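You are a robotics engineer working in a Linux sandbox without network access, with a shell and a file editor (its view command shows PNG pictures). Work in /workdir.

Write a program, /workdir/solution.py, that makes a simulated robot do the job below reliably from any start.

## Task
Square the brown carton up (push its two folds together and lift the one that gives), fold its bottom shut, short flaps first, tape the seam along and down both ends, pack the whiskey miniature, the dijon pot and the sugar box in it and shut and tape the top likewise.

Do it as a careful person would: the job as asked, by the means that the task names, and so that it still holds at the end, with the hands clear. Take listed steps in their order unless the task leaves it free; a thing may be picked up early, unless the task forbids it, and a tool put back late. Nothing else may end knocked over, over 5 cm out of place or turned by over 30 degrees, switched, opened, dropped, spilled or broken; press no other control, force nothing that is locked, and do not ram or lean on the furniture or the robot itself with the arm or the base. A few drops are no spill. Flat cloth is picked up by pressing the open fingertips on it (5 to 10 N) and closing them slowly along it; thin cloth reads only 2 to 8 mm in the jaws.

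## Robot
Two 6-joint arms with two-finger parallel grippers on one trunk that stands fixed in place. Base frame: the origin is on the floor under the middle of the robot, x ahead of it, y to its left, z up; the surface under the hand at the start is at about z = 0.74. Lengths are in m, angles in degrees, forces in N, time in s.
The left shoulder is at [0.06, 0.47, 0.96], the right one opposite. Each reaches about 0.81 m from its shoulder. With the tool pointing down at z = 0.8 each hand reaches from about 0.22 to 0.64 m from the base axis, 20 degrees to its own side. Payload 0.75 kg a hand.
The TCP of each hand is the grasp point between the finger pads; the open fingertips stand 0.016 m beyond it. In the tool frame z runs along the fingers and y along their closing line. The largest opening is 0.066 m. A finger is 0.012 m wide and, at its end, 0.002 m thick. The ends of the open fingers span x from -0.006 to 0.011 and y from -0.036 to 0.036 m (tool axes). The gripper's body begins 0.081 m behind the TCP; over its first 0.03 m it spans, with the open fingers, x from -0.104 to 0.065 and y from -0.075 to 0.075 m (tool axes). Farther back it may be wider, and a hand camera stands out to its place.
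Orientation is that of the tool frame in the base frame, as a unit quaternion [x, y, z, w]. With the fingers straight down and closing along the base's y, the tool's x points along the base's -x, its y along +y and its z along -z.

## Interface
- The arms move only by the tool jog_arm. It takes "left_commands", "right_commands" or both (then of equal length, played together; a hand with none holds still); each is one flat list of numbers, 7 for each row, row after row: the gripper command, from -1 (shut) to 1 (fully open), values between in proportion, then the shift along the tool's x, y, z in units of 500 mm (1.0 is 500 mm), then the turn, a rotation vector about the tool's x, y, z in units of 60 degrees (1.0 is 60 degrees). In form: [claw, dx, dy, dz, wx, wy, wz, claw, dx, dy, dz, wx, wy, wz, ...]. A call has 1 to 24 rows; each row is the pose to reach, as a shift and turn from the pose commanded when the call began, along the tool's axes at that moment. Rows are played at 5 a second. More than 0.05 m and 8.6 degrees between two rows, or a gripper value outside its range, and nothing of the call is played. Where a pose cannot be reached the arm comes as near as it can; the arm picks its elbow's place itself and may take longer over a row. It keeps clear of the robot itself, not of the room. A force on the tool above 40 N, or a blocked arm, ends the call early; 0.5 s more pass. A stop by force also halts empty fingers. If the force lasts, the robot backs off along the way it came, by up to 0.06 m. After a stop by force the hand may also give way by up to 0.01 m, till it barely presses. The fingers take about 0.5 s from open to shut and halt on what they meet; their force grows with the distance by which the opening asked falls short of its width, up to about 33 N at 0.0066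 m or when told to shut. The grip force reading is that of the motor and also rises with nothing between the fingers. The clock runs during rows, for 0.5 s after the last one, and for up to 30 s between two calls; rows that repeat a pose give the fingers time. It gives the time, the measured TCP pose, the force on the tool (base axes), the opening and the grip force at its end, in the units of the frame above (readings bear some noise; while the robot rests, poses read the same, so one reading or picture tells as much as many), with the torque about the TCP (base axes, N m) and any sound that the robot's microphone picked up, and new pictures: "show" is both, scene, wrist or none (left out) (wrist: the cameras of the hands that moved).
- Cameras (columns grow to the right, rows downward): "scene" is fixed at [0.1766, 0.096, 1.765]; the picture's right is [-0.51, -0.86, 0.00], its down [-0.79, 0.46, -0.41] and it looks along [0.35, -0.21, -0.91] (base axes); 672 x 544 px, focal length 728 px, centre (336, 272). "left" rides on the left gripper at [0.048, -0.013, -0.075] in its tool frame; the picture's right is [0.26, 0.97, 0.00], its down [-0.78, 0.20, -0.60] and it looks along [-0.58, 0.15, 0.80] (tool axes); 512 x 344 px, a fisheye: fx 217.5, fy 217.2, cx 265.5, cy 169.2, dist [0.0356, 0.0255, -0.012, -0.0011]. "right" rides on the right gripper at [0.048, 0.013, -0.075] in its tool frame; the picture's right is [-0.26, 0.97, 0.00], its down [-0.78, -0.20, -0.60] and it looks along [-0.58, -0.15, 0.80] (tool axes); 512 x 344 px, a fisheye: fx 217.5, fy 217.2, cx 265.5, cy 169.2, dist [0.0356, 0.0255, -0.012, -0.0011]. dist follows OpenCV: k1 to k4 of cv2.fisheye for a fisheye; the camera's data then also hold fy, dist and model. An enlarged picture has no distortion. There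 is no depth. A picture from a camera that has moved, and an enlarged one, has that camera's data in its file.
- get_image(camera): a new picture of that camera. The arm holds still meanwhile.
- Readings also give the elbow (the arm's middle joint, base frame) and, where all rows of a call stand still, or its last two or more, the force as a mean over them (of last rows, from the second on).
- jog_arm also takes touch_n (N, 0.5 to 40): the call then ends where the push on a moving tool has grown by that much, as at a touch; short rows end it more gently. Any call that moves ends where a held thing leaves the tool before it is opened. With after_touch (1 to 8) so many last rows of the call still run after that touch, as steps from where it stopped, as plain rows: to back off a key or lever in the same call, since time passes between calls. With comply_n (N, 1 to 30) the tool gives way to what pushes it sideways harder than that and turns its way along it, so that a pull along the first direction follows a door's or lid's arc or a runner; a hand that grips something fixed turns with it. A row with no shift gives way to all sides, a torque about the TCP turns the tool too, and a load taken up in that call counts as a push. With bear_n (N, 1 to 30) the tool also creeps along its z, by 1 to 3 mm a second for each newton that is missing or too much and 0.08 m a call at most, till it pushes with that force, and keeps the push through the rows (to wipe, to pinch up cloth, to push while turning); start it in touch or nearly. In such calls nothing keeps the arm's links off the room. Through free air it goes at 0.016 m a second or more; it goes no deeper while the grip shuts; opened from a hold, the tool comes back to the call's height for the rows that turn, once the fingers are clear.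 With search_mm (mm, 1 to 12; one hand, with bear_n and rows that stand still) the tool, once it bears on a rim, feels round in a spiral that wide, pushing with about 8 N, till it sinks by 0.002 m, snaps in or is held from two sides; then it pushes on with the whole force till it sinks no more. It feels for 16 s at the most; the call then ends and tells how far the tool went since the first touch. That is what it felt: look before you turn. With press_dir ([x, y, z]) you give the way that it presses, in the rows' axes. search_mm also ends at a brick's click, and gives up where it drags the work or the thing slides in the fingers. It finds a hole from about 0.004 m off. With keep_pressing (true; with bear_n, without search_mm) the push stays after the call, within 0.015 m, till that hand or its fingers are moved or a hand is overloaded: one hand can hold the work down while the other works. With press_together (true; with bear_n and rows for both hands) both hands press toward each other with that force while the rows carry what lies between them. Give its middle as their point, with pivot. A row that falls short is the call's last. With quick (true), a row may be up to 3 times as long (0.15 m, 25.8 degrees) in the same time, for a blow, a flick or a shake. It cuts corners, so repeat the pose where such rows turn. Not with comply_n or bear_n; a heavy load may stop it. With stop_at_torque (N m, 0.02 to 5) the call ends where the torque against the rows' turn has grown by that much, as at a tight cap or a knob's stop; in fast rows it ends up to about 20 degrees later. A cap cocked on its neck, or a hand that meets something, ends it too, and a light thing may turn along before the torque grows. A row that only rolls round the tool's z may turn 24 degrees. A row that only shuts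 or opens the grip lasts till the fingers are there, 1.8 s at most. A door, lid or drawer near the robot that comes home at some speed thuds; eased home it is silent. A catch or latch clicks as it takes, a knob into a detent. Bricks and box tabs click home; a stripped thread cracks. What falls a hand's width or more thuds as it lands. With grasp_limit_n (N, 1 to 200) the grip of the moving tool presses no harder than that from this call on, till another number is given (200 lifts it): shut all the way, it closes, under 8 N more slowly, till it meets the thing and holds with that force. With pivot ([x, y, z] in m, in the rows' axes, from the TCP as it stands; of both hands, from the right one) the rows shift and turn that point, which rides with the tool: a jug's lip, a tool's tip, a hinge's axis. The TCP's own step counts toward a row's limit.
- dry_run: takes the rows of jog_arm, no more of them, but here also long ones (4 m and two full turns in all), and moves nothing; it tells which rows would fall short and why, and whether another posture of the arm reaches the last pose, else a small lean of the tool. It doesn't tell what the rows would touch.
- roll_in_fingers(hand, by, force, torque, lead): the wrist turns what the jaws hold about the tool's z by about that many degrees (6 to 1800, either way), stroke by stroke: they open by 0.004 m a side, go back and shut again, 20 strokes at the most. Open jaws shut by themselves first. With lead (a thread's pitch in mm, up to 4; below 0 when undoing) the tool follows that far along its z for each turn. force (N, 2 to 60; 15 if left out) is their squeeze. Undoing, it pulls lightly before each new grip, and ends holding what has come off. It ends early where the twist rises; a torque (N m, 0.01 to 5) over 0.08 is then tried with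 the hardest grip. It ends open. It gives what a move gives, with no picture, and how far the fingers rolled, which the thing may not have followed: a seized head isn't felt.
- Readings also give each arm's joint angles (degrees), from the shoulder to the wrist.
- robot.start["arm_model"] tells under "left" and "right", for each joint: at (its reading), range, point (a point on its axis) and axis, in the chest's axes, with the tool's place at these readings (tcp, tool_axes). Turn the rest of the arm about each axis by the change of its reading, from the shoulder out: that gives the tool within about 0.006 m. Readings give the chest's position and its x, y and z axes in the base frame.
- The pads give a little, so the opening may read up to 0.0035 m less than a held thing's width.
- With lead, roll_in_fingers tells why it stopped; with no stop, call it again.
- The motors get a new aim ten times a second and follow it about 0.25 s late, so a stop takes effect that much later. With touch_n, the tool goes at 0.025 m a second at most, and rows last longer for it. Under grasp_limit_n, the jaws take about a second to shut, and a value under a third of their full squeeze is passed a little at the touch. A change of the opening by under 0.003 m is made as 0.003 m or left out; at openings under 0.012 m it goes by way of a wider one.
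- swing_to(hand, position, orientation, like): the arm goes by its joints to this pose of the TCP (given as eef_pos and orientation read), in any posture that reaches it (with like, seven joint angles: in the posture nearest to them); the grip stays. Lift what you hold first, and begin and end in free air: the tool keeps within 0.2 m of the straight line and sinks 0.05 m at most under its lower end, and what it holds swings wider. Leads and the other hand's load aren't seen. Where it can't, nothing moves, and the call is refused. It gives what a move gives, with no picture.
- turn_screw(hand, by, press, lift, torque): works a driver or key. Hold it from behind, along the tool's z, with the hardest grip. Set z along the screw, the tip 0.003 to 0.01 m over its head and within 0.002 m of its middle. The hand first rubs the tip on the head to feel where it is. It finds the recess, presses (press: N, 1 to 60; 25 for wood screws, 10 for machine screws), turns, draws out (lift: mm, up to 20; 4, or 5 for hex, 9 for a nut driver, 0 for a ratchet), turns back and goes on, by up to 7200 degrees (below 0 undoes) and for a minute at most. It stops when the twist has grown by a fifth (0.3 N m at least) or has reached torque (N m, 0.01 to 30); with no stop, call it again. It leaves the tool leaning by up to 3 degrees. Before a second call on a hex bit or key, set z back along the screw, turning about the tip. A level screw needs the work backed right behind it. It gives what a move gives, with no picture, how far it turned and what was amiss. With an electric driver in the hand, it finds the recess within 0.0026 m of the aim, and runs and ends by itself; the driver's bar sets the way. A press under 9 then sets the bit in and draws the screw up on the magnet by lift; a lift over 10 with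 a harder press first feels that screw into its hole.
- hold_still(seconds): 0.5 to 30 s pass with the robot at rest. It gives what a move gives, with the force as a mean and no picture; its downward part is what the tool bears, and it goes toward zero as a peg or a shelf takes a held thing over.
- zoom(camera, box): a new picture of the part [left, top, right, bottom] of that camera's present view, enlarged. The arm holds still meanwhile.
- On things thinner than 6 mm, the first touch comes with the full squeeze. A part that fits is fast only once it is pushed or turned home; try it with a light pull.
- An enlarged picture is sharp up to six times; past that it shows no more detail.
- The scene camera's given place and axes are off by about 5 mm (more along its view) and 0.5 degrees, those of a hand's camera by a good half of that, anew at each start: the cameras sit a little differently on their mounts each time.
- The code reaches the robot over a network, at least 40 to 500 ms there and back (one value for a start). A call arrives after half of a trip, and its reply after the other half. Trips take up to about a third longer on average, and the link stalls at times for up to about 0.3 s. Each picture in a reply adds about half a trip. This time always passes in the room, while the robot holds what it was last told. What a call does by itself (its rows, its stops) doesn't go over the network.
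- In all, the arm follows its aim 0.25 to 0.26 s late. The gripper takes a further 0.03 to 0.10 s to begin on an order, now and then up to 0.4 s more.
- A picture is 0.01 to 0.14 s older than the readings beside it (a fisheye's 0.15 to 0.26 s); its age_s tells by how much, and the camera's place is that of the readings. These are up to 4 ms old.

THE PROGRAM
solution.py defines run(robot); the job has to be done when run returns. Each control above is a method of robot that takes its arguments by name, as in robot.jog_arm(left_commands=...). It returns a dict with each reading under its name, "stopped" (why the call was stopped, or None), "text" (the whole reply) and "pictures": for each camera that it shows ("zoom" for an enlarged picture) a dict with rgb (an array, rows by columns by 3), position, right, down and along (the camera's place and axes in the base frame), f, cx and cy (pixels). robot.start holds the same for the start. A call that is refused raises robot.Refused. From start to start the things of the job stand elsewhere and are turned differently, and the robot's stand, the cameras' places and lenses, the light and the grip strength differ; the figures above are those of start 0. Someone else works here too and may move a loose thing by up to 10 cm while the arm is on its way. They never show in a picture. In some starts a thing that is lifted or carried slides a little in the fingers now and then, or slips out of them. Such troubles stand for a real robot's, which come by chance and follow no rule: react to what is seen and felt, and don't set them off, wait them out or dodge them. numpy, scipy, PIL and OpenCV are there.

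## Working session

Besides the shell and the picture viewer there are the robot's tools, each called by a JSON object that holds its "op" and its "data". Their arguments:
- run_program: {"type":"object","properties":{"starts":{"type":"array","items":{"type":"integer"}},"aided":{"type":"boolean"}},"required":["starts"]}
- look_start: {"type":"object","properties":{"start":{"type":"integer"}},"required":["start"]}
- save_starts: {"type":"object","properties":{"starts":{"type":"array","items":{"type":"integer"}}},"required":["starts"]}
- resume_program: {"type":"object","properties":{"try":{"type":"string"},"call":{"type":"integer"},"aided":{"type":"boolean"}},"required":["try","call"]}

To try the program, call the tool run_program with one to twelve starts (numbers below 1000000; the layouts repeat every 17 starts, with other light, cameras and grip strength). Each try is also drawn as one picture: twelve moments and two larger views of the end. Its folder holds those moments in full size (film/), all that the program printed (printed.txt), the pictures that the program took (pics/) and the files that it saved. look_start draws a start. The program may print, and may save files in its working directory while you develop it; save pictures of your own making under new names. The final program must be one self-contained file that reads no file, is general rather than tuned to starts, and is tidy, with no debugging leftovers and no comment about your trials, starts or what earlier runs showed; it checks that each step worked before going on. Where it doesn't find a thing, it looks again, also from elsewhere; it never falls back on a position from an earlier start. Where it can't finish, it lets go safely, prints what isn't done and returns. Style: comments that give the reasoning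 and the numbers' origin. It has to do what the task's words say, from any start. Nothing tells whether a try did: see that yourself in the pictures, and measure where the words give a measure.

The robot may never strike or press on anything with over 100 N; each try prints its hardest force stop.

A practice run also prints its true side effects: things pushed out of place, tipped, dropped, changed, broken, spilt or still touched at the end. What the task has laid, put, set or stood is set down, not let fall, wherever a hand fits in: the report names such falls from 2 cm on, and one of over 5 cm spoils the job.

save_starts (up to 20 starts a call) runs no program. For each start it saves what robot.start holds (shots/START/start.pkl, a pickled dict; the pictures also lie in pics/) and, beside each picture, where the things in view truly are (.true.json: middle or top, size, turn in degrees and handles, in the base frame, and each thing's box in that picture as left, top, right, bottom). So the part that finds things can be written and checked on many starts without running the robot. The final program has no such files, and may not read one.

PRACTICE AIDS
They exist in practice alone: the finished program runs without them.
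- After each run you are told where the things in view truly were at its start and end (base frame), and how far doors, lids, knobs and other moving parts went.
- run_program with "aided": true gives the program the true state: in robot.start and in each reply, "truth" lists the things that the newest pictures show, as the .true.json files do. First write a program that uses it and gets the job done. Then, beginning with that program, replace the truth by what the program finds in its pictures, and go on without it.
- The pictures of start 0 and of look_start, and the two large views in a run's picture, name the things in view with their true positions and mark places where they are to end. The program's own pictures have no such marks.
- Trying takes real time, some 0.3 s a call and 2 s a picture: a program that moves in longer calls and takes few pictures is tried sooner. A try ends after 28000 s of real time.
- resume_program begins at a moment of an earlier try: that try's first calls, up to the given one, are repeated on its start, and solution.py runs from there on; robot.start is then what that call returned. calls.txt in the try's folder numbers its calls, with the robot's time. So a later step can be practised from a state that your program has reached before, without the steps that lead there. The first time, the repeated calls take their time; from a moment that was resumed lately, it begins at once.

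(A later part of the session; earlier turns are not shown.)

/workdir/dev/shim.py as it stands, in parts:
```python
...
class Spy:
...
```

```bash
cd /workdir && cat src/i_erect.py src/j_flaps.py src/k_tape.py src/z_job.py
```

```text
# ---------------------------------------------------------------------------
# Squaring the carton up and turning it
# ---------------------------------------------------------------------------

LYING = 0.0735  # height of the carton's middle over the board: on a long wall,
ON_FLAPS = HINGE_LONG + FLAP  # on the ends of its open flaps,
ON_BOTTOM = 0.054  # and on its shut bottom


def slanted(arm, tilt):
    """Tool axes that point down and in from the arm's own side, closing along y."""
    return rot(X, -arm.out[1] * tilt) @ DOWN


def touch_down(bench, arm, T, depth=0.03):
    """From the pose T down till the fingertips meet something; returns their height there."""
    bench.rig.reach({arm: T})
    if not bench.rig.feel({arm: shift(T, -depth * Z)}):
        raise Trouble(f'the {arm.name} hand felt nothing under it')
    return put(arm.pose, FINGERTIP * Z)[2]


def draw_in(bench):
    """Slide the flat carton, under a fingertip, to where both hands reach its folds."""
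    rig, arm = bench.rig, bench.right
    for _ in range(4):
        bench.find_flat()
        # The long wall that lies on the board stays put in squaring; it is 0.07 m left of the middle.
        way = bench.place(min(-0.11, bench.board[1, 3] + 0.2), BOARD) - bench.carton[:3, 3]
        if norm(way[:2]) < 0.03:
            return
        T = tip_at(put(bench.carton, [0, 0, 0.028]) + 0.03 * level(way), slanted(arm, 20))
        rig.travel({arm: shift(T, 0.03 * Z)}, {arm: SHUT}, Goods.LOW)
        touch_down(bench, arm, T)
        rig.by({arm: -0.001 * Z})
        rig.by({arm: way * [1, 1, 0]}, step=0.015)
        rig.by({arm: 0.05 * Z})
    raise Trouble('the flat carton does not slide to the middle')


def square_up(bench):
    """Push the folds together, lift the right one, which gives, and bend the creases past square."""
    for _ in range(4):
        if bench.flat:
            draw_in(bench)
            bench.inspect()
            if not open_out(bench):
                continue
        else:
            overbend(bench, 46 + (0 if bench.skew > 0 else -12))
        bench.inspect()
        if abs(bench.skew) <= 8:
            return
    raise Trouble('the carton does not stay square')


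def open_out(bench):
    rig, left, right, F = bench.rig, bench.left, bench.right, bench.carton

    def at(arm, y, z, tilt=35):
        return F @ tip_at([0, y, z], slanted(arm, tilt))

    # Shut fingers, since one alone wedges itself into the fold.
    spots = {left: FOLD + 0.012, right: -FOLD - 0.015}
    rig.travel({arm: at(arm, y, 0.05) for arm, y in spots.items()}, dict.fromkeys(spots, SHUT), Goods.LOW)
    ground = {arm: touch_down(bench, arm, at(arm, y, 0.022), 0.04) - BOARD for arm, y in spots.items()}
    rig.go({left: at(left, spots[left], ground[left] - 0.001)})
    # The right fold is 4 to 13 mm over the board. The arms are soft: 55 mm of push make about 15 N.
    z = ground[right] + 0.008
    rig.reach({right: at(right, -FOLD - 0.015, z + 0.004)})
    rig.reach({right: at(right, -FOLD - 0.005, z)})
    rig.go({right: at(right, -FOLD + 0.055, z)}, step=0.006)
    rig.by({right: 0.022 * Z}, step=0.004)

    def rising(angle):
        """The fold swings up about the short wall's lower crease; the push eases off as it goes."""
        y = -FOLD + np.interp(angle, [10, 30], [0.055, 0.04]) + 0.14 * (1 - cos(angle))
        return at(right, y, z - 0.003 + 0.14 * sin(angle), np.interp(angle, [20, 80], [35, 45]))

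    def lifting(angle):
        """The left fold, swinging up about the other end of the long wall."""
        y = spots[left] - 0.2 * (1 - cos(angle))
        return at(left, y, ground[left] + 0.2 * sin(angle), np.interp(angle, [0, 20], [35, 45]))

    rig.go({right: [rising(angle) for angle in (20, 35, 50, 65, 80)]}, step=0.008)
    # The creases spring back by 45 degrees, so the carton is folded on by that much the other way.
    angles = (10, 25, 35, 42, 46)
    rig.go({left: [lifting(a) for a in angles], right: [rising(min(88, 80 + a / 3)) for a in angles]}, step=0.008)
    rig.go({left: [lifting(a) for a in (40, 30, 20, 10)]}, step=0.008)
    rig.go({left: shift(lifting(2), 0.005 * Y), right: shift(rising(84), -0.01 * Y)}, step=0.008)
    rig.by({arm: 0.04 * arm.out + 0.02 * Z for arm in bench.arms}, step=0.008)
    bench.flat, bench.skew = False, 3.0
    bench.expect(F @ pose([0, 0.078, LYING], rot(Z, -90) @ rot(X, 90)))
    return True


def clamping(bench, middle, roll, lift, gap, yaw=0.0):
    """Both hands with their fingertips toward each other, gap off the middle, the wrists lifted a little."""
    poses = {}
    for arm in bench.arms:
        R = rot(X, arm.out[1] * lift) @ rot(Y, roll) @ aim(-arm.out, arm.out[1] * X)
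        poses[arm] = pose(middle, rot(Z, yaw)) @ tip_at(gap * arm.out, R)
    return poses


def turn_between(bench, start, yaw, half, squeeze, rolls, high, end):
    """Carry the carton from start to end between two walls' middles, and roll it on the way.

    Two fingertips on one side and one on the other keep it from spinning. At
    the board the wrists are lifted by 12 degrees, for the cameras to clear it.
    """
    rig, gap = bench.rig, half - squeeze
    first, last = rolls[0], rolls[-1]
    rig.travel(clamping(bench, start + 0.06 * Z, first, 25, half + 0.06, yaw), {bench.left: OPEN, bench.right: SHUT})
    rig.reach(clamping(bench, start, first, 12, half + 0.02, yaw))
    rig.go(clamping(bench, start, first, 12, gap, yaw), step=0.004)
    up = np.array([*end[:2], high])
    way = [clamping(bench, start + 0.03 * Z, first, 10, gap, yaw)] + [clamping(bench, up, r, 0, gap) for r in rolls]
    lift = 12 if end[2] < 0.85 else 0
    way.append(clamping(bench, end + 0.012 * Z, last, lift, gap))
    rig.go({arm: [poses[arm] for poses in way] for arm in bench.arms}, step=0.012)
    rig.go(clamping(bench, end - 0.002 * Z, last, lift, gap), step=0.004)
    rig.go(clamping(bench, end, last, lift, half + 0.045), step=0.008)


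def stand_on_flaps(bench):
    """Stand the carton on its top flaps, bottom up."""
    B, end = bench.carton, bench.place(-0.04, BOARD + ON_FLAPS)
    turn_between(bench, B[:3, 3], heading(B[:3, 0]) + 90, LONG + CARD / 2, 0.008, (0, 30, 60, 90), end[2] + 0.05, end)
    bench.expect(pose(end, rot(Z, -90)))
    bench.inspect()


# ---------------------------------------------------------------------------
# Folding the flaps. A crease springs back by about 11 degrees and 0.4 of the
# rest, and it is stiff against the carton's weight: each push needs a second
# hand against it.
# ---------------------------------------------------------------------------

FLAT_ENOUGH = 80  # a short flap that stands higher jams the long ones


def crease(bench, side):
    """The middle of an upper flap's crease, and the direction out of its wall."""
    B = bench.carton
    out = B[:3, :3] @ SIDE_OF[side]
    half, high = (LONG, HINGE_SHORT) if side in ('far', 'near') else (SHORT, HINGE_LONG)
    return B[:3, 3] + half * out + high * Z, out


def sweep(start, end):
    """A fingertip's way, as (outward, up) from the crease, from behind a flap at one angle to another."""
    angles = np.linspace(max(start - 30, -88), end, 10)
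    radii = np.interp(angles, [-88, -30], [0.09, 0.053])
    return np.column_stack([-radii * sin(angles), radii * cos(angles)])


def straddling(bench, arm, side, place, width, tilt, lean=0):
    """The open hand across a crease, its inner fingertip at place.

    tilt brings the wrist outward; lean brings it along the crease, toward the shoulder.
    """
    point, out = crease(bench, side)
    along = np.cross(Z, out) * np.sign(np.cross(Z, out) @ (arm.shoulder - point))
    tilted = rot(np.cross(Z, out), tilt)
    R = tilted @ rot(np.cross(Z, along), lean) @ aim(-Z, np.cross(along, Z))
    return tip_at(point + place[0] * out + place[1] * Z + tilted @ out * width / 2, R)


def pushing(bench, arm, place, along=0.0):
    """Shut fingers at place by the long flap on the arm's side; they steepen as it comes down."""
    point, out = crease(bench, arm.name)
    tilt = np.interp(np.degrees(np.arctan2(-place[0], place[1])), [0, 45, 90], [62, 52, 42])
    R = bench.carton[:3, :3]
    return tip_at(point + place[0] * out + place[1] * Z + along * R[:, 0], R @ slanted(arm, tilt))


def follow(bench, paths, jaws):
    """Go to where the paths begin, and slowly along them."""
    bench.rig.travel({arm: path[0] for arm, path in paths.items()}, jaws, bench.carton[2, 3] + 0.14)
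    bench.rig.go(paths, step=0.008)


def pinch(bench, sides, gap, tilt, lean=0):
    """Squeeze folded short flaps against the inside of their walls, so that they stay level.

    Fingertips 21 mm under the crease and 15 mm apart bend a flap to about 152 degrees.
    """
    def at(arm, width, up=-0.021):
        outer = np.interp(width, [gap, OPEN], [0.003, 0.009])
        return straddling(bench, arm, sides[arm], (outer - width * cos(tilt), up + width * sin(tilt) / 2),
                          width, tilt, lean)

    rig = bench.rig
    rig.bear({arm: at(arm, OPEN) for arm in sides}, 0.02)
    extra = {arm: (arm.goal - at(arm, OPEN))[2, 3] * Z for arm in sides}
    widths = np.linspace(OPEN, gap, 11)
    rig.go({arm: [shift(at(arm, w), extra[arm]) for w in widths] for arm in sides}, dict.fromkeys(sides, widths), rest=3)
    widths = np.linspace(gap, 0.05, 5)
    rig.go({arm: [at(arm, w) for w in widths] for arm in sides}, dict.fromkeys(sides, widths), rest=1)
    rig.go({arm: at(arm, 0.05, 0.045) for arm in sides}, step=0.012)
    bench.upper.update(dict.fromkeys(sides.values(), 88.0))


def fold_bottom_ends(bench):
    """Fold both short flaps of the bottom; the carton stands with one toward each hand."""
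    sides = {bench.right: 'far', bench.left: 'near'}
    for gap in (0.015, 0.014, 0.0125):
        follow(bench, {arm: [straddling(bench, arm, side, p, OPEN, 12) for p in sweep(bench.upper[side], 85)]
                       for arm, side in sides.items()}, dict.fromkeys(sides, OPEN))
        pinch(bench, sides, gap, 12)
        bench.inspect()
        sides = {arm: side for arm, side in sides.items() if bench.upper[side] < FLAT_ENOUGH}
        if not sides:
            return
    raise Trouble('a short flap does not stay down')


def take_by_flap(bench, arm, end):
    """Grip the upright long flap that is to end on the arm's side, and slide the carton to the pose end."""
    rig, B = bench.rig, bench.carton
    point, out = crease(bench, arm.name)
    G = inv(B) @ pose(point + 0.045 * Z, B[:3, :3] @ DOWN)
    rig.travel({arm: shift(B @ G, 0.055 * Z)}, {arm: 0.05}, B[2, 3] + 0.135)
    rig.reach({arm: B @ G})
    rig.grip({arm: SHUT})
    rig.go({arm: [shift(blend(B, end, t) @ G, 0.002 * Z) for t in np.linspace(0, 1, 7)]}, step=0.012)
    rig.reach({arm: end @ G})
    bench.expect(end)


def turn_lengthwise(bench):
    """The gun rolls toward the robot, so the seam has to point at it."""
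    for _ in range(3):
        end = bench.station(ON_FLAPS)
        take_by_flap(bench, bench.right, end)
        bench.rig.grip({bench.right: 0.04})
        bench.inspect()
        if bench.is_at(end):
            return
    raise Trouble('the carton does not turn')


def fold_sides(bench):
    """Fold both long flaps at once. They spring back to about 50 degrees, which locks the short ones."""
    for _ in range(3):
        paths = {arm: [pushing(bench, arm, p) for p in sweep(bench.upper[arm.name], 98)] for arm in bench.arms}
        follow(bench, paths, dict.fromkeys(paths, SHUT))
        bench.rig.go({arm: [pushing(bench, arm, p) for p in sweep(50, 85)[::-1]] for arm in paths}, step=0.015)
        bench.upper.update(far=88.0, near=88.0, left=48.0, right=48.0)
        bench.inspect()
        if min(bench.upper['left'], bench.upper['right']) > 35:
            return
    raise Trouble('the long flaps do not fold')


# ---------------------------------------------------------------------------
# The tape gun, in the right hand
# ---------------------------------------------------------------------------

class Gun:
    GRIP = pose([-0.2, 0.0345, -0.003], DOWN)  # the hand on the handle, next to the frame
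    HANDLE_WIDTH = 0.021
    WEIGHT = (4.5, np.array([-0.09, 0.015, 0.0]))  # and where it acts, in the tool frame
    ROLLER = 0.012
    UPRIGHT = np.column_stack([-Z, X, -Y])  # roller down, tape roll away from the robot

    def __init__(self, bench):
        self.bench, self.rig, self.sight, self.arm = bench, bench.rig, bench.sight, bench.right
        self.home = None       # where it lay at first
        self.hand = self.GRIP  # the hand's pose in the gun's frame

    def find(self):
        """Look down on the gun from close by; first where it last lay, then all over the right of the bench."""
        middle = (HUB + HANDLE) / 2
        places = [] if self.home is None else [put(self.home, middle)]
        places += [put(self.bench.board, [x, y, 0.03]) for y in (-0.31, -0.45, -0.17) for x in (0, -0.12, 0.12)]
        for place in places:
            for _ in range(3):
                self.rig.travel({self.arm: self.arm.viewing(place, 0.28 * Z - 0.05 * X)}, {self.arm: OPEN})
                T, quality = find_gun(self.sight.picture('right')) or (None, 0)
                if quality < 0.5:
                    break
                if norm((put(T, middle) - place)[:2]) < 0.05:
                    return T
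                place = put(T, middle)
        raise Trouble('the tape gun is not to be found')

    def rising(self, lying):
        """The hand's way from the lying gun to the upright one.

        Lifted level, the gun would swivel in the fingers; so it is raised about its nose,
        which stays on the board till the gun hangs steeply, and swung round on it.
        """
        nose, turn = lying[:2, 3], heading(lying[:3, 0])
        spot = np.array([0.4, -0.44])  # ahead of the shoulder, where the wrist can point at the carton
        stages = [(nose, turn, up) for up in (0, 5, 10, 20)]
        stages += [(nose + t * (spot - nose), turn + t * (-90 - turn), min(40, 28 + 40 * t))
                   for t in np.linspace(0, 1, 10)]
        stages += [(spot, -90, up) for up in range(45, 91, 5)]
        return [pose([*p, BOARD + GUN_HALF_WIDTH * cos(up) + self.ROLLER * sin(up) + max(0, up - 70) * 0.0015],
                     rot(Z, t) @ rot(Y, up)) @ self.GRIP for p, t, up in stages]

    def take(self):
        arm, rig = self.arm, self.rig
        for _ in range(4):
            T = self.find()
            self.home = T if self.home is None else self.home
            way = self.rising(T)
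            rig.travel({arm: shift(way[0], 0.05 * Z)}, {arm: 0.05}, Goods.LOW)
            if not rig.feel({arm: way[0]}, 12):
                rig.grip({arm: SHUT})
                if abs(arm.opening - self.HANDLE_WIDTH) < 0.004:
                    arm.holding, self.hand = 'tape gun', self.GRIP
                    rig.go({arm: way}, step=0.015)
                    arm.load = self.WEIGHT
                    rig.by({arm: 0.08 * Z})
                    return
            rig.grip({arm: OPEN})
            rig.by({arm: 0.06 * Z})
        raise Trouble('the hand does not get hold of the tape gun')

    def put_back(self):
        arm, rig = self.arm, self.rig
        way = [shift(T, 0.004 * Z) for T in self.rising(self.home)[::-1]]
        rig.go({arm: [shift(way[0], (arm.goal - way[0])[2, 3] * Z), shift(way[0], 0.01 * Z)]})
        arm.load = (0.0, np.zeros(3))
        rig.go({arm: way}, step=0.015)
        arm.holding = None
        rig.grip({arm: 0.05})
        rig.by({arm: 0.08 * Z})

    def at(self, top, u, w, slant):
        """The hand's pose that has the roller u along the seam and w over the top, and the handle slanting ahead."""
        return top @ pose([u, 0, w], rot(Y, -slant) @ self.UPRIGHT) @ self.hand

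    def roll(self, top, stages):
        """Move through these (u, w, slant); returns how often tape was heard to rip off the roll."""
        self.rig.heard = []
        self.rig.go({self.arm: [self.at(top, *stage) for stage in stages]}, step=0.005)
        return ' '.join(self.rig.heard).count('rip')


def hold_seam(bench, top):
    """The open left hand presses both long flaps down at the near end, a fingertip on each."""
    def at(w):
        return top @ tip_at([-0.065, 0, w], rot(Y, -40) @ DOWN)

    bench.rig.travel({bench.left: at(0.058)}, {bench.left: OPEN}, top[2, 3] + 0.07)
    # The flaps push back with about 15 N, and the tilted hand gives 20 mm to that.
    bench.rig.go({bench.left: at(-0.018)}, step=0.006)


def hold_aside(bench, top):
    """Once the tape holds the flaps, the left hand makes way and steadies the carton beside the seam."""
    def at(w):
        return top @ tip_at([0.02, 0.052, w], slanted(bench.left, 54))

    rig, left = bench.rig, bench.left
    rig.by({left: 0.04 * Z}, step=0.008)
    rig.go({left: [shift(left.goal, 0.1 * Y + 0.02 * Z), shift(at(0.04), 0.03 * Y), at(0.02)]}, {left: SHUT})
    rig.go({left: at(-0.02)}, step=0.006)


def tape_seam(bench, gun):
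    """One strip: up the far end, along the seam and down the near end."""
    rig, end = bench.rig, LONG + CARD / 2 + gun.ROLLER
    top = shift(bench.carton, (HINGE_LONG + CARD / 2) * Z)
    hold_seam(bench, top)
    peek('held'); hand(bench.left)
    over = gun.at(top, end + 0.018, 0.035, 15)
    rig.go({gun.arm: [shift(gun.arm.goal, max(0, (over - gun.arm.goal)[2, 3]) * Z), shift(over, -0.12 * Y), over]})
    rig.reach({gun.arm: gun.at(top, end + 0.018, -0.052, 7)}, step=0.012)
    spy_gun(top, 'out')
    for stages in ([(end - 0.016, -0.052, 7)], [(end - 0.016, -0.008, 7)],
                   [(end - 0.024, 0.004, 7), (end - 0.04, 0.002, 10), (end - 0.06, -0.003, 10)], [(0.015, -0.004, 10)]):
        spy_gun(top, (stages[-1], gun.roll(top, stages)))
    hold_aside(bench, top)
    peek('aside'); hand(bench.left)
    for stages in ([(-0.07, -0.004, 15)], [(-0.1, -0.002, 30)], [(-0.112, 0.002, 50)], [(-0.122, 0.0, 55)], [(-0.122, -0.012, 55)], [(-0.1, -0.02, 55)], [(-0.098, -0.055, 55)]):
        spy_gun(top, (stages[-1], gun.roll(top, stages)))
    for k in (0.06, 0.09, 0.11, 0.13):
        gun.roll(top, [(-end - k * cos(35), -0.055 + k * sin(35), np.interp(k, [0.02, 0.1], [50, 20]))])
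        spy_gun(top, (k, rig.heard))
        if 'snap' in ' '.join(rig.heard):
            break
    rig.go({gun.arm: [gun.at(top, -0.17, 0.04, 10), shift(gun.at(top, -0.05, 0.05, 5), -0.2 * Y)]})
    rig.by({bench.left: 0.05 * Z + 0.02 * Y})
    bench.upper.update(left=90.0, right=90.0)


class Job:
    def __init__(self, robot):
        self.bench = Bench(robot)
        self.goods = Goods(self.bench)
        self.gun = Gun(self.bench)

    def steps(self):
        bench = self.bench
        return [('finding the carton', bench.calibrate),
                ('setting the goods aside', self.goods.set_aside),
                ('squaring the carton up', lambda: square_up(bench)),
                ('standing it bottom up', lambda: stand_on_flaps(bench)),
                ("folding the bottom's short flaps", lambda: fold_bottom_ends(bench)),
                ('turning it lengthwise', lambda: turn_lengthwise(bench)),
                ("folding the bottom's long flaps", lambda: fold_sides(bench)),
                ('taking the tape gun', self.gun.take),
                ('taping the bottom', lambda: tape_seam(bench, self.gun)),
                ('putting the gun back', self.gun.put_back)]
```

```bash
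cd /workdir && cat dev/shim.py dev/exp.py dev/go.py dev/fake.py dev/t12.py build.sh last.sh lastpics.sh
```

```text
# ===================== development shim (not part of the final file) =====================
import pickle, os, sys, time, traceback
np.set_printoptions(precision=3, suppress=True, linewidth=170)
class Spy:
    def __init__(s, robot):
        s.r = robot; s.start = robot.start; s.Refused = robot.Refused; s.truth = {}; s.fresh = {}; s.n = 0; s.note(robot.start)
    def note(s, r):
        if 'time_s' in r: s.time = r['time_s']
        if r.get('truth'):
            s.fresh = {t['name'].replace('brown carton ', ''): t for t in r['truth']}; s.truth.update(s.fresh)
        s.last = r
    def __getattr__(s, name):
        f = getattr(s.r, name)
        def g(**kw):
            r = f(**kw); s.n += 1; s.note(r)
            if r.get('stopped') and 'as was asked' not in r['stopped']: print('  [stop]', s.n, r['stopped'][:110])
            return r
        return g
    def angles(s):
        return ' '.join(sorted(k.replace(' flap', '').replace(' bottom', 'B').replace(' top', 'T').replace(' wall', 'W') + f'={t["now"]:.0f}' for k, t in s.fresh.items() if 'now' in t))

def box_true(T):
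    g=lambda k:np.array(T[k]['centre'])
    walls={'left':'left wall','right':'right wall','back':'back wall','front':'brown carton'}
    have={k:g(v) for k,v in walls.items() if v in T}
    if 'left' in have and 'right' in have: return (have['left']+have['right'])/2, unit(have['left']-have['right'])
    if 'back' in have and 'front' in have and 'back wall' in T:
        ez=-np.array(T['back wall']['axis']); return (have['back']+have['front'])/2, np.cross(unit(have['back']-have['front']),ez)
    return None,None
SPY=None
def note(tag=''):
    if not SPY.fresh: return print(' ',tag,'#',SPY.n)
    c,ex=box_true(SPY.fresh); B=JOB.bench.sight.carton
    e='' if c is None else f"true {c.round(3)} yaw {wrap(heading(ex),180):.1f} err {((B[:3,3]-c)*1e3).round(0)} {wrap(heading(B[:3,0])-heading(ex),180):.1f}"
    print(' ',tag,'#',SPY.n,e,SPY.angles())
def peek(tag='',cam='scene'):
    SPY.get_image(camera=cam); note(tag)
def hand(arm,tag=''):
    print(' ',tag,arm.name[0],'p',arm.pose[:3,3].round(3),'lag',((arm.pose-arm.goal)[:3,3]*1e3).round(0),'F',arm.force.round(0),'o',arm.opening)
_learn=Sight.learn
def learn(self,pic,*a,**k):
    r=_learn(self,pic,*a,**k); QS.append(f"{pic['camera'][0]}{self.quality:.2f}{'' if r else '!'}"); return r
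Sight.learn=learn; QS=[]
_inspect=Bench.inspect
def inspect_(self,*a,**k):
    QS.clear()
    try: return _inspect(self,*a,**k)
    finally: note(f"inspect {' '.join(QS)} skew {self.skew:.0f} {[int(v) for v in self.upper.values()]}")
Bench.inspect=inspect_
class Pick(pickle.Pickler):
    def persistent_id(s,o):
        if isinstance(o,Spy): return ('spy','')
        if isinstance(o,type) and globals().get(o.__name__) is o and o.__module__ not in ('builtins','numpy'): return ('cls',o.__name__)
class Unpick(pickle.Unpickler):
    def persistent_load(s,p): return SPY if p[0]=='spy' else globals()[p[1]]
def drive(robot,until=99):
    global SPY,JOB
    SPY=Spy(robot); first=0; key=lambda r:f"/workdir/state/job/{r['time_s']:.1f}_{r['left_eef_pos'][0]:.4f}_{r['right_eef_pos'][1]:.4f}.pkl"
    os.makedirs('/workdir/state/job',exist_ok=True)
    if robot.start['time_s']>0:
        nums=lambda f:np.array([float(v) for v in os.path.basename(f)[:-4].split('_')])
        f=min(os.listdir('/workdir/state/job'),key=lambda f:(np.abs(nums(f)-nums(key(robot.start)))*[1,300,300]).sum())
        JOB,first,SPY.n=Unpick(open('/workdir/state/job/'+f,'rb')).load()
        if not hasattr(JOB,'gun'): JOB.gun=Gun(JOB.bench)
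    else: JOB=Job(SPY)
    for i,(name,step) in list(enumerate(JOB.steps()))[first:until]:
        t0=time.time()
        try: step()
        except Trouble as e:
            print('TROUBLE in',name,'#',SPY.n,':',e); peek(); return False
        r=JOB.bench.rig.call('hold_still',seconds=0.5); Pick(open(key(r),'wb')).dump((JOB,i+1,SPY.n))
        pickle.dump(FR,open('friction.pkl','wb'))
        print(f"DONE {i} {name[:22]} #{SPY.n} t={r['time_s']:.0f} real {time.time()-t0:.0f}")
    return True
_call=Rig.call; FR=[]
def call_(self,control,**kw):
    for a in self.arms:
        if not hasattr(a,'sent'): a.sent=a.reading
    r=_call(self,control,**kw)
    if control=='jog_arm':
        for a in self.arms:
            c=kw.get(a.name+'_commands')
            if c is None: continue
            if r['stopped']: a.sent=a.reading
            else: a.sent=a.sent@pose(np.array(c[-6:-3])*.5,from_rotvec(np.array(c[-3:])*60)); a.log=True
    return r
Rig.call=call_
_go=Rig.go
def go_(self,*a,**k):
    r=_go(self,*a,**k)
    for a in self.arms:
        if getattr(a,'log',False) and not r and not k.get('touch'): FR.append((a.name,a.solve(a.sent),a.q.copy(),a.drag.copy(),a.load[0],a.force.copy(),k.get('step',0.028),SPY.n,a.goal_q-a.offset))
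        a.log=False
    return r
Rig.go=go_
def gun_true():
    t=SPY.fresh.get('red tape gun')
    if t is None: return None
    c=np.array(t['centre']); d=c-np.array(t['handles'][0]); y=JOB.bench.right.pose[:3,1]
    if y@d<0: y=-y
    n=unit(np.cross(d,y)); ex=rot(n,-np.degrees(np.arctan2(0.017,0.094)))@unit(d); R=np.column_stack([ex,np.cross(n,ex),n])
    return pose(c+R@[0.1425,-0.0515,0],R)
def spy_gun(top,tag=''):
    SPY.get_image(camera='right'); G=gun_true(); a=JOB.bench.right
    if G is None: return print(tag)
    tag=str(tag).replace('np.float64','')
    if isinstance(tag,str): tag=re.sub(r'(\.\d{3})\d+',r'\1',tag)
    c,_=box_true(SPY.fresh); g=inv(top)@G; r=inv(top)@a.pose@inv(JOB.gun.hand); psi=lambda g:round(np.degrees(np.arctan2(g[0,0],-g[2,0])))
    print('  ',tag,'true',(g[:3,3]*1e3).round().astype(int),psi(g),'read',(r[:3,3]*1e3).round().astype(int),psi(r),'o',a.opening,'' if c is None else ((c-top[:3,3]+0.052*Z)*1e3).round().astype(int))
def st(tag,F):
    b=JOB.bench; SPY.get_image(camera='left'); T=dict(SPY.fresh); SPY.get_image(camera='right'); T.update(SPY.fresh)
    tp=lambda a:(put(inv(F)@a.pose,FINGERTIP*Z)*1e3).round().astype(int); w=lambda k:(put(inv(F),T[k]['centre'])*1e3).round().astype(int) if k in T else None
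    print(' ',tag,'L',tp(b.left),b.left.force.round().astype(int),'R',tp(b.right),b.right.force.round().astype(int),'lw',w('left wall'),'bw',w('back wall'),[T[k]['now'] for k in ('left wall',) if k in T])
def open_out(bench):
    rig, left, right, F = bench.rig, bench.left, bench.right, bench.carton
    def at(arm, y, z, tilt=35):
        return F @ tip_at([0, y, z], slanted(arm, tilt))
    spots = {left: FOLD + 0.012, right: -FOLD - 0.015}
    rig.travel({arm: at(arm, y, 0.05) for arm, y in spots.items()}, dict.fromkeys(spots, SHUT), Goods.LOW)
    ground = {arm: touch_down(bench, arm, at(arm, y, 0.022), 0.04) - BOARD for arm, y in spots.items()}
    print(list(ground.values()))
    rig.go({left: at(left, spots[left], ground[left] - 0.001)})
    z = ground[right] + 0.008
    rig.reach({right: at(right, -FOLD - 0.015, z + 0.004)})
    rig.reach({right: at(right, -FOLD - 0.005, z)}); st('at',F)
    for p in (0.01,0.025,0.04,0.055):
        rig.go({right: at(right, -FOLD + p, z)}, step=0.006); st(p,F)
    for k in range(3):
        rig.by({right: 0.008 * Z}, step=0.004); st('lift',F)
    raise Trouble('x')
def run(robot): drive(robot)
def run(robot):
    drive(robot)
"""kinematic dry run of steps: no robot, no vision"""
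import glob,pickle,sys
for f in sorted(glob.glob('/workdir/src/*.py')): exec(compile(open(f).read(),f,'exec'))
np.set_printoptions(precision=3,suppress=True,linewidth=170)
START=pickle.load(open('/workdir/shots/1/start.pkl','rb'))
class FR: start=START
LOG=[]
def go(self,paths,jaws=None,step=0.028,turn=5.5,rest=0,touch=None):
    rows=self.rows(paths,jaws or {},step,turn,rest)
    for arm,made in rows.items():
        for r in made: LOG.append((arm.name,r.goal_q,norm(arm.wrist(r.goal)),r.goal,min((r.goal_q-arm.low).min(),(arm.high-r.goal_q).min())))
        arm.goal,arm.goal_q,arm.drag,arm.command,arm.jaws=made[-1]; arm.q=arm.goal_q; arm.opening=arm.jaws
    return bool(touch)
Rig.go=go
def inspect(self,*arms):
    arms=arms or self.arms; middle=self.carton[:3,3]+0.03*Z
    n=len(LOG); self.rig.travel({arm:arm.viewing(middle,0.16*arm.out-0.05*X+0.25*Z) for arm in arms},dict.fromkeys(arms,OPEN)); del LOG[n:]
    return []
Bench.inspect=inspect
def make(bx,by):
    b=Bench(FR); b.board=pose([bx,by,BOARD]); b.flat=False; return b
def report(tag):
    out=tag
    for h in ('left','right'):
        L=[l for l in LOG if l[0]==h]
        if not L: continue
        q=np.array([l[1] for l in L]); k=max(L,key=lambda l:l[2])
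        out+=f"\n   {h[0]} reach {k[2]:.3f} at {k[3][:3,3].round(2)} margin {min(l[4] for l in L):.0f} q "+' '.join(f'{a:.0f}..{b:.0f}' for a,b in zip(q.min(0),q.max(0)))+f" low {min(put(l[3],HULL)[:,2].min() for l in L):.3f}"
    print(out); LOG.clear()
def do(tag,f):
    try: f()
    except Trouble as e: tag+=' TROUBLE '+str(e)
    report(tag)
exec(open('/workdir/dev/fake.py').read())
peek=hand=spy_gun=lambda *a:None
for bx,by in ((0.347,-0.31),(0.502,-0.1),(0.502,-0.222),(0.35,-0.157)):
    b=make(bx,by); print(bx,by); b.sight.carton=b.station(ON_FLAPS); b.inspect()
    g=Gun(b); g.HANDLE_WIDTH=0; g.find=lambda:pose([bx+0.1425,by-0.315-0.0515,BOARD+0.029]); b.rig.feel=lambda goals,f=0:b.rig.go(goals)
    do('take',g.take); do('tape',lambda:tape_seam(b,g)); b.sight.carton=b.station(ON_BOTTOM); do('top',lambda:tape_seam(b,g)); do('back',g.put_back)
#!/bin/bash
# build.sh [exp]  : solution.py = parts (+ shim + experiment)
cd /workdir
if [ -z "$1" ]; then cat src/*.py > solution.py; else cat src/*.py dev/shim.py dev/$1.py > solution.py; fi
python3 -m py_compile solution.py && wc -l solution.py
#!/bin/bash
ls -d /workdir/runs/* | sort -V | tail -${1:-1}
#!/bin/bash
# lastpics.sh n cols width [pattern]
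D=${RUN:-$(/workdir/last.sh)}
python3 /workdir/mont.py /workdir/v/a.png ${2:-3} ${3:-520} $(ls $D/pics/*.png | grep -E "${4:-.}" | tail -${1:-3})
tail -1 $D/calls.txt
```

```bash
cd /workdir && cat dev/steps.py | sed -n 1,60p; grep -n "^def " dev/steps.py
```

```text
from base import *
GOODS=('whiskey miniature','dijon pot','sugar box')
def ang(b):
    for k in ('left wall','right wall'):
        if k in b.fresh: return b.fresh[k]['now']
def clear_true(b):
    names=sorted(GOODS,key=lambda n:-b.truth[n]['centre'][1])
    for n,dest in zip(names,([0.36,0.6],[0.46,0.58],[0.42,0.48])):
        t=b.truth[n]; p=np.array(t['centre']); rad=unit([*(p-SHOULDER['left'])[:2],0]); y=np.cross(Z,rad)
        if n=='sugar box':
            y2=rot(Z,t['yaw'])@Y; y=y2*np.sign(y2@y)
        r=np.hypot(*(p-SHOULDER['left'])[:2]); R=aim(-Z,y); tilt=np.clip((r-0.5)/0.2*55,0,40)
        if n=='sugar box': tilt*=np.sign(-R[:,0]@rad)
        R=rot(y,-tilt)@R
        P=pose([p[0],p[1],t['foot_top_z'][0]+0.04],R)
        b.go(left=shift(P,[0,0,0.12]),gl=1); b.reach(left=P); b.go(gl=-1,hold=3)
        b.by(left=[0,0,0.1])
        a=np.degrees(np.arctan2(dest[1]-.47,dest[0]-.06)-np.arctan2(rad[1],rad[0]))
        Q=pose([*dest,0.782],rot(Z,a)@R)
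        b.go(left=shift(Q,[0,0,0.1])); b.go(left=Q,step=0.015); b.go(gl=1,hold=2); b.by(left=[0,0,0.12])
def touch(b,h,d=0.03,n=6):
    b.by(**{h:[0,0,-0.004]},step=0.004)
    return b.by(**{h:[0,0,-d]},step=0.003,touch_n=n)
def drag_true(b,to):
    c=np.array(b.truth['back wall']['centre'])
    RR=rot(X,20)@DOWN
    p=np.array([c[0],c[1]+0.1,0.765])
    b.go(right=tip(p+[0,0,0.05],RR),gr=-1); b.go(right=tip(p+[0,0,0.015],RR)); touch(b,'right'); b.by(right=[0,0,-0.001])
    b.by(right=[to[0]-c[0],to[1]-0.14-c[1],0],step=0.015); b.by(right=[0,0,0.06],show='wrist')
def square_true(b,hh=0.008,push=0.055):
    c=np.array(b.truth['back wall']['centre']); x=c[0]; A=c[1]+0.24; C=c[1]-0.1
    L=lambda y,z,t=35: tip([x,y,z],rot(X,-t)@DOWN)
    R=lambda y,z,t=35: tip([x,y,z],rot(X,t)@DOWN)
    b.go(left=L(A+0.012,0.85),right=R(C-0.015,0.85),gl=-1,gr=-1)
    b.reach(left=L(A+0.012,0.775),right=R(C-0.015,0.775))
    z={}
    for h,F in (('left',L),('right',R)):
        touch(b,h); z[h]=0.752+b.at(h)[2,3]-F(0,0.752)[2,3]
    print(z)
    b.go(left=L(A+0.012,z['left']-0.001))
    zr=z['right']+hh; y0=C-0.005
    b.reach(right=R(y0-0.01,zr+0.004)); b.reach(right=R(y0,zr))
    b.go(right=R(C+push,zr),step=0.006,show='wrist'); print(ang(b),b.force('right').round(0),b.truth['back wall']['centre'])
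    b.by(right=[0,0,0.022],step=0.004,show='wrist'); print('lift',ang(b),b.force('right').round(0))
    def arc(th):
        o=np.interp(th,[10,30],[push,0.04])
        return R(C+o+0.14*(1-np.cos(np.radians(th))),zr-0.003+0.14*np.sin(np.radians(th)),np.interp(th,[20,80],[35,45]))
    for th in (20,35,60,80):
        b.go(right=arc(th),step=0.008,show='wrist'); print(th,ang(b),b.force('right').round(0))
    la=lambda f: L(A+0.012-0.2*(1-np.cos(np.radians(f))),z['left']+0.2*np.sin(np.radians(f)),np.interp(f,[0,20],[35,45]))
    for f in (10,25,35,42,46):
        b.go(left=la(f),right=arc(min(88,80+f/3)),step=0.008,show='wrist'); print(f,ang(b),b.force('left').round(0),b.force('right').round(0))
    b.go(left=[la(f) for f in (40,30,20,10)],step=0.008,show='wrist'); print(ang(b))
    b.go(left=shift(la(2),[0,0.005,0]),right=shift(arc(84),[0,-0.01,0]),step=0.008,show='wrist'); print(ang(b))
    b.by(left=[0,0.04,0.02],right=[0,-0.04,0.02],step=0.008,show='both'); print('free',ang(b),b.truth['back wall']['centre'],b.truth['left wall']['centre'])
def chk(h,Ts,tag='',near=None):
    qs=[]; Ts=seq(Ts); P=[Ts[0]]
    for A,B in zip(Ts,Ts[1:]): P+=[blend(A,B,t) for t in np.linspace(0,1,9)[1:]]
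    for T in P:
        q=ik(h,T,near)
3:def ang(b):
6:def clear_true(b):
21:def touch(b,h,d=0.03,n=6):
24:def drag_true(b,to):
30:def square_true(b,hh=0.008,push=0.055):
56:def chk(h,Ts,tag='',near=None):
65:def box_true(b):
82:def hold_pose(h,c,roll,tilt,gap_,yaw=0):
88:def stand_true(b,to):
100:def short_true(b,B,tops=(135,),r=0.048):
110:def flap_pose(B,out,half,hz,a,off=0.006,r=0.048,along=0.0,tilts=(70,55,40,35)):
116:def flat(v): return unit([v[0],v[1],0])
117:def toward(v,d): v=flat(v); return v*np.sign(v@d)
118:def yaw_true(b,to):
129:def gun_pose(nose,th,ph):
132:def gun_take(b):
156:def view(b,h,eye,c,half=100):
162:def view(b,h,eye,c,half=70,via=None):
170:def inspect(b,c,ex):
176:def gun_back(b,n):
184:def flip_true(b,to,half=0.0735,sq=0.005):
201:def out_pose(B,out,half,hz,a,r=0.05,lean=None,along=0.0,off=0.006):
207:def Bnow(b):
209:def rep(b,tag=''):
211:def splay_true(b,to):
227:def pack_true(b):
243:def open_pose(h,B,out,o,u,op,back,side):
249:def close_true(b):
```

```bash
cd /workdir && ls runs | tail -12; ls runs/064_start22/ runs/064_start22/film; tail -32 runs/064_start22/calls.txt | cut -c1-200
```

```text
058_start23
059_start17
060_start17
061_start17
062_start17
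063_start17
064_start19
064_start22
064_start23
064_start26
064_start31
065_start22
runs/064_start22/:
calls.txt
film
film.png
friction.pkl
pics
printed.txt
solution.py

runs/064_start22/film:
00_0s.png
01_23s.png
02_50s.png
03_73s.png
04_94s.png
05_124s.png
06_173s.png
07_218s.png
08_277s.png
09_310s.png
10_380s.png
11_407s.png
216 346.9 s jog_arm
217 347.8 s jog_arm
218 348.7 s jog_arm
219 349.6 s jog_arm
220 350.6 s jog_arm
221 353.5 s jog_arm
222 355.4 s jog_arm
223 360.8 s jog_arm
224 366.2 s jog_arm
225 370.6 s jog_arm
226 372.2 s jog_arm
227 374.1 s jog_arm
228 376.2 s jog_arm
229 378.1 s jog_arm
230 379.0 s jog_arm
231 379.9 s jog_arm
232 380.1 s get_image
233 380.5 s get_image
234 380.8 s get_image
235 385.4 s get_image
236 386.4 s jog_arm
237 389.8 s jog_arm
238 393.2 s jog_arm
239 394.1 s jog_arm
240 394.4 s get_image
241 397.5 s jog_arm
242 401.6 s jog_arm
243 405.4 s jog_arm
244 406.3 s jog_arm
245 406.5 s get_image
246 406.9 s get_image
247 407.2 s get_image
```

```bash
cd /workdir && sed -n 176,274p dev/steps.py; cat runs/064_start22/printed.txt | cut -c1-220; cat runs/065_start22/printed.txt | cut -c1-220; sed -n 165,226p runs/064_start22/calls.txt | tr '\n' ';' | sed 's/ s jog_arm//g'
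```

```text
def gun_back(b,n):
    m=np.array([0.42,n[1]]); k=np.array([0.42,max(n[1],-0.52)])
    W=[(n,t,0) for t in (0,5,10,20,30,40)]+[(m,40,0)]+[(m,40,p) for p in range(10,91,10)]+[(k,40,90)]+[(k,t,90) for t in range(45,91,5)]
    W=[shift(gun_pose(*w)@GRIP,[0,0,0.004]) for w in W][::-1]
    b.go(right=shift(W[0],[0,0,0.12])); b.go(right=shift(W[0],[0,0,0.03]),show='wrist'); gun_true(b,P=True)
    for a,z in ((0,11),(11,21),(21,22),(22,27)):
        b.go(right=W[a:z],step=0.015,show='wrist'); gun_true(b,P=True); print(b.force('right').round(0))
    b.go(gr=0.4,hold=3); b.by(right=[0,0,0.1],show='both'); print(b.truth['red tape gun'])
def flip_true(b,to,half=0.0735,sq=0.005):
    b.look('both'); B=box_true(b); c=B[:3,3]; print(B.round(3)); yaw=np.degrees(np.arctan(B[1,0]/B[0,0]))
    g0=c-Z*0.02
    H=lambda c,r,t,g,y=0: {h:hold_pose(h,c,180-r,-t,g,y) for h in SIDES}
    P=H(g0+[0,0,0.06],0,20,0.16,yaw)
    for h in SIDES: b.swing(h,P[h],like=ik(h,P[h],flip=0))
    b.go(gl=1,gr=-1)
    b.reach(**H(g0,0,12,half+0.02,yaw))
    b.go(**H(g0,0,12,half-sq,yaw),step=0.004,show='both'); b.show('left'); b.show('right'); print(b.angles())
    up=np.array([*to,0.925]); end=np.array([*to,0.825])
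    W=[H(g0+[0,0,0.03],0,12,half-sq,yaw),H(up,0,0,half-sq)]+[H(up,r,0,half-sq) for r in range(30,181,30)]+[H(end+[0,0,0.02],180,-12,half-sq)]
    for h in SIDES: chk(h,[w[h] for w in W],near=b.q(h))
    for a,z in ((0,2),(2,5),(5,8),(8,9)):
        b.go(**{h:[w[h] for w in W[a:z]] for h in SIDES},step=0.012,show='both'); b.show('left'); b.show('right'); print(box_true(b)[:3,2:].T.round(3))
    b.go(**H(end-[0,0,0.002],180,-12,half-sq),step=0.004)
    b.go(**H(end,180,-14,half+0.04),step=0.008,show='both'); print(b.angles(),box_true(b).round(3))

def out_pose(B,out,half,hz,a,r=0.05,lean=None,along=0.0,off=0.006):
    """shut fingertip on the inner face of a flap that is bent outward by a"""
    out=unit(out); ax=np.cross(out,Z); piv=B[:3,3]+Z*hz+out*half+along*ax
    R=aim(-Z,ax if lean is None else lean[0])
    if lean is not None: R=lean[1]@R
    return tip(piv+rot(ax,-a)@(r*Z-off*out),R)
def Bnow(b):
    b.look('both'); B=box_true(b); ex=toward(B[:3,0],X); return pose(B[:3,3],np.column_stack([ex,np.cross(Z,ex),Z]))
def rep(b,tag=''):
    B=box_true(b); print(tag,' '.join(a for a in b.angles().split() if 'T=' in a),None if B is None else f"{B[:3,3].round(3)} yaw {np.degrees(np.arctan(B[1,0]/B[0,0])):.1f} tilt {np.degrees(np.arccos(abs(B[2,2]))):.1f}")
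def splay_true(b,to):
    B=Bnow(b); G=tip([0.02,-0.0718,0.0505-0.012],aim(-Z,Y))
    b.by(left=[0,0.05,0.03])
    b.go(right=shift(B@G,[0,0,0.11]),gr=0.5); b.reach(right=B@G); b.go(gr=-1,hold=2)
    B=pose([*to,B[2,3]]); b.go(right=shift(B@G,[0,0,-0.001]),step=0.01,show='both'); rep(b,'placed')
    F=lambda a,off=0.006: out_pose(B,-X,0.1018,0.0465,a,lean=(X,rot(X,-20)),off=off)
    b.go(left=shift(F(0,0.02),[0,0,0.07])); b.reach(left=F(0,0.02))
    for a in (0,30,60,85):
        b.go(left=F(a),step=0.008,show='wrist'); rep(b,a)
    b.by(left=[0,0,0.06],show='wrist'); rep(b,'free')
    b.go(gr=0.5,hold=2); b.by(right=[0,0,0.12]); B=Bnow(b); ey=B[:3,1]
    H=lambda a,off=0.006: {h:out_pose(B,-SGN[h]*ey,0.0718,0.0505,a,lean=(-SGN[h]*X,rot(X,SGN[h]*25)),off=off) for h in SIDES}
    b.go(**{h:shift(T,[0,0,0.07]) for h,T in H(0,0.022).items()},gr=-1); b.reach(**H(0,0.022))
    for a in (0,30,60,90):
        b.go(**H(a),step=0.008,show='wrist'); rep(b,a)
    b.by(left=[0,0,0.07],right=[0,0,0.07],show='both'); rep(b,'free')
def pack_true(b):
    B=Bnow(b); b.by(right=[0,-0.15,0.03]); b.by(left=[0,0.1,0.05])
    b.go(left=pose([0.38,0.55,1.0],rot(Z,-90)@DOWN),gl=1,show='wrist')
    for n,slot,hh in (('sugar box',(0.0,0.0),0.06),('dijon pot',(-0.058,-0.034),0.052),('whiskey miniature',(-0.06,0.038),0.045)):
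        t=b.truth[n]; p=np.array(t['centre']); R=rot(X,-8)@rot(Z,-90)@DOWN; print(n,p,t['yaw'],R[:,0].round(1))
        Rp=R
        if n=='sugar box':
            y2=rot(Z,t['yaw'])@Y; Rp=rot(Z,(t['yaw']-90+90)%180-90)@R
        P=pose([p[0],p[1],t['foot_top_z'][0]+hh],Rp)
        b.go(left=shift(P,[0,0,0.1]),gl=1); b.reach(left=P); b.go(gl=-1,hold=3); w=b.opening('left'); print(w)
        Q=B@pose([*slot,0],R); Q[2,3]=0.760+hh
        up=lambda T:pose([*T[:2,3],1.02],T[:3,:3])
        chk('left',[up(P),up(Q),Q],near=b.q('left'))
        b.go(left=[up(P),up(Q)]); b.reach(left=shift(Q,[0,0,0.1])); b.go(left=shift(Q,[0,0,0.012]),step=0.015); b.go(left=Q,step=0.004,show='both'); b.show('left'); rep(b); print(b.truth[n]['centre'],b.truth[n]['tilt'])
        b.go(gl=min(1,(w+0.012)/0.033-1),hold=2); b.go(left=up(Q),step=0.015,show='both'); rep(b); print(b.truth[n]['centre'],b.truth[n]['tilt'])
FOLD=[(0.075,0.018),(0.05,0.03),(0.025,0.043),(0.006,0.048),(-0.019,0.046),(-0.037,0.035),(-0.046,0.017),(-0.048,0.002)]
def open_pose(h,B,out,o,u,op,back,side):
    """leading fingertip at (o,u) from the hinge; closing line along out"""
    ex=B[:3,0]; piv=B[:3,3]+Z*0.0465+out*0.1018
    R=rot(B[:3,1],-back)@rot(ex,SGN[h]*side)@aim(-Z,-SGN[h]*ex)
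    d=R[:,1]*np.sign(R[:,1]@out)
    return tip(piv+out*o+Z*u+d*op/2,R)
def close_true(b):
    B=Bnow(b); ex,ey=B[:3,0],B[:3,1]
    far=lambda o,u,op=0.058,back=0: open_pose('left',B,ex,o,u,op,back,25)
    near=lambda o,u,op=0.04,back=0: open_pose('right',B,-ex,o,u,op,back,25)
    Wn=[near(o,u,back=k) for (o,u),k in zip(FOLD,(15,15,15,15,12,8,4,0))]
    Wf=[far(min(o,0.012),max(u,0.045) if o>0 else u,back=k) for (o,u),k in zip(FOLD,(25,25,25,25,18,10,4,0))]
    chk('left',[shift(Wf[0],[0,0,0.06])]+Wf,near=b.q('left')); chk('right',Wn,near=b.q('right'))
    b.go(left=shift(Wf[0],[0,0.03,0.06]),right=shift(Wn[0],[0,-0.05,0.07]),gl=0.058/0.033-1,gr=0.04/0.033-1)
    b.reach(left=Wf[0],right=Wn[0])
    for a,z in ((1,4),(4,6),(6,8)):
        b.go(left=Wf[a:z],right=Wn[a:z],step=0.008,show='both'); rep(b,z)
    b.go(left=far(-0.049,-0.022),right=near(-0.048,-0.018),step=0.005,show='both'); rep(b,'down'); b.show('right')
    for op in (0.045,0.03,0.02,0.014):
        b.go(left=far(0.008-op,-0.022,op),gl=op/0.033-1,hold=2,show='wrist'); rep(b,op)
    b.go(left=far(0.012-0.05,-0.022,0.05),gl=0.5,hold=1); b.by(left=[0,0.02,0.08],step=0.01,show='both'); rep(b,'free')
    F=lambda h,o,u: tip(B[:3,3]+Z*(0.0505+u)-SGN[h]*ey*(0.0718+o)-ex*0.0,flap_pose(B,-SGN[h]*ey,0,0,max(0,np.degrees(np.arctan2(-o,u))))[:3,:3])
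    W=[F('left',*p) for p in FOLD+[(-0.048,-0.01)]]
    b.by(left=[-0.05,0.15,0.02],gl=-1); b.go(left=shift(W[0],[0,0.02,0.05])); b.reach(left=W[0])
    for a,z in ((1,4),(4,6),(6,9)):
        b.go(left=W[a:z],step=0.008,show='both'); rep(b,z)
    b.by(right=[0,-0.02,0.05],step=0.01); b.by(right=[0.03,-0.15,0.03],gr=-1,show='both'); rep(b,'r off')
    V=[F('right',*p) for p in FOLD+[(-0.048,-0.01)]]
    b.go(right=shift(V[0],[0,-0.02,0.05])); b.reach(right=V[0])
    for a,z in ((1,4),(4,6),(6,9)):
        b.go(right=V[a:z],step=0.008,show='both'); rep(b,z)
    b.go(left=W[3:-1][::-1],right=V[3:-1][::-1],step=0.012,show='both'); rep(b,'free'); b.by(left=[0,0.05,0.05],right=[0,-0.05,0.05])
DONE 0 finding the carton #70 t=112 real 77
DONE 1 setting the goods asid #164 t=269 real 117
  inspect l0.72 r0.79 s0.83 skew 0 [0, 0, 0, 0] # 198  backB=0 backT=0 backW=178 frontB=0 frontT=0 leftB=0 leftT=0 leftW=2
  inspect l0.51 r0.33! s0.25! l0.52 r0.29! s0.16! skew -9 [0, 24, 0, -48] # 247 true [ 0.426 -0.107  0.758] yaw 88.3 err [-47.  90.  69.] 0.7 backB=0 backT=0 backW=178 frontB=0 frontT=0 leftB=0 leftT=0 leftW=2
Traceback (most recent call last):
  File "solution.py", line 1831, in run
    drive(robot)
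    ~~~~~^^^^^^^
  File "solution.py", line 1788, in drive
    try: step()
         ~~~~^^
  File "solution.py", line 1711, in <lambda>
    ('squaring the carton up', lambda: square_up(bench)),
                                       ~~~~~~~~~^^^^^^^
  File "solution.py", line 1359, in square_up
    overbend(bench, 46 + (0 if bench.skew > 0 else -12))
    ^^^^^^^^
NameError: name 'overbend' is not defined
  inspect l0.74 r0.80 s0.84 skew 0 [0, 0, 0, 0] # 197  backB=0 backT=0 backW=178 frontB=0 frontT=0 leftB=0 leftT=0 leftW=2
[np.float64(-0.0007785276601262048), np.float64(-0.000279248446311553)]
  at L [  1 182  -1] [ 8 -5 -6] R [  -1 -175    8] [-7 -2  4] lw [  0 102   8] bw [  2 -68  11] [2.0]
  0.01 L [  1 182  -1] [ 8 -5 -4] R [  -1 -161    6] [-8 -3  5] lw [  1 113   8] bw [  2 -57  10] [2.0]
  0.025 L [  4 187  -1] [8 0 0] R [   4 -155    6] [-10 -12   7] lw [  3 119   8] bw [  5 -51  10] [2.0]
  0.04 L [  9 194  -1] [8 7 2] R [   8 -148    6] [-10 -21  11] lw [  8 125   8] bw [ 10 -45  10] [2.0]
  0.055 L [ 13 200  -1] [ 8 14  3] R [  12 -141    6] [-12 -30  12] lw [ 12 131   9] bw [ 15 -39  10] [2.0]
  lift L [ 13 200  -1] [ 8 12  3] R [  12 -141   10] [  3 -22  -7] lw [ 12 132   9] bw [ 14 -38  13] [2.0]
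  lift L [ 13 201  -1] [ 7 13  2] R [  13 -139   19] [  8 -19  -6] lw [ 13 133  15] bw [ 15 -37  23] [7.3]
  lift L [ 13 201  -1] [ 7 13  1] R [  12 -138   28] [  7 -18  -5] lw [ 13 134  20] bw [ 15 -35  33] [11.1]
TROUBLE in squaring the carton up # 240 : x
   # 241 true [ 0.458 -0.072  0.77 ] yaw 87.7 err [-15. -33. -17.] 89.6 backB=0 backT=0 backW=169 frontB=0 frontT=0 leftB=0 leftT=0 leftW=11 rightB=0 rightW=11
165 269.8;166 272.8;167 273.8;168 274.7;169 275.6;170 276.5;171 276.7 s get_image;172 279.0;173 282.8;174 286.6;175 287.9;176 288.8;177 289.8;178 291.0;179 291.9;180 292.9;181 294.8;182 295.7;183 297.3;184 298.4;185 300.4;186 303.8;187 307.1;188 308.0;189 308.9;190 309.9;191 310.1 s get_image;192 312.4;193 317.7;194 318.6;195 319.6;196 319.8 s get_image;197 320.2 s get_image;198 320.5 s get_image;199 327.1;200 329.0;201 330.5;202 331.4;203 332.5;204 333.4;205 334.4;206 335.3;207 336.2;208 338.6;209 339.7;210 340.6;211 341.5;212 342.5;213 343.4;214 344.9;215 345.9;216 346.9;217 347.8;218 348.7;219 349.6;220 350.6;221 353.5;222 355.4;223 360.8;224 366.2;225 370.6;226 372.2;
```

```bash
cd /workdir && cat > dev/exp.py <<'E'
def run(robot):
    s=Spy(robot); T={}
    for c in ('left','right','scene'):
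        s.get_image(camera=c); T.update(s.fresh)
    r=robot.start
    for k in ('left_eef_pos','left_force','right_eef_pos','right_force'): print(k,r[k])
    for k in T:
        if 'wall' in k or k=='brown carton': print(k,T[k]['centre'],T[k].get('now'))
E
./build.sh exp
```

```text
1837 solution.py
```

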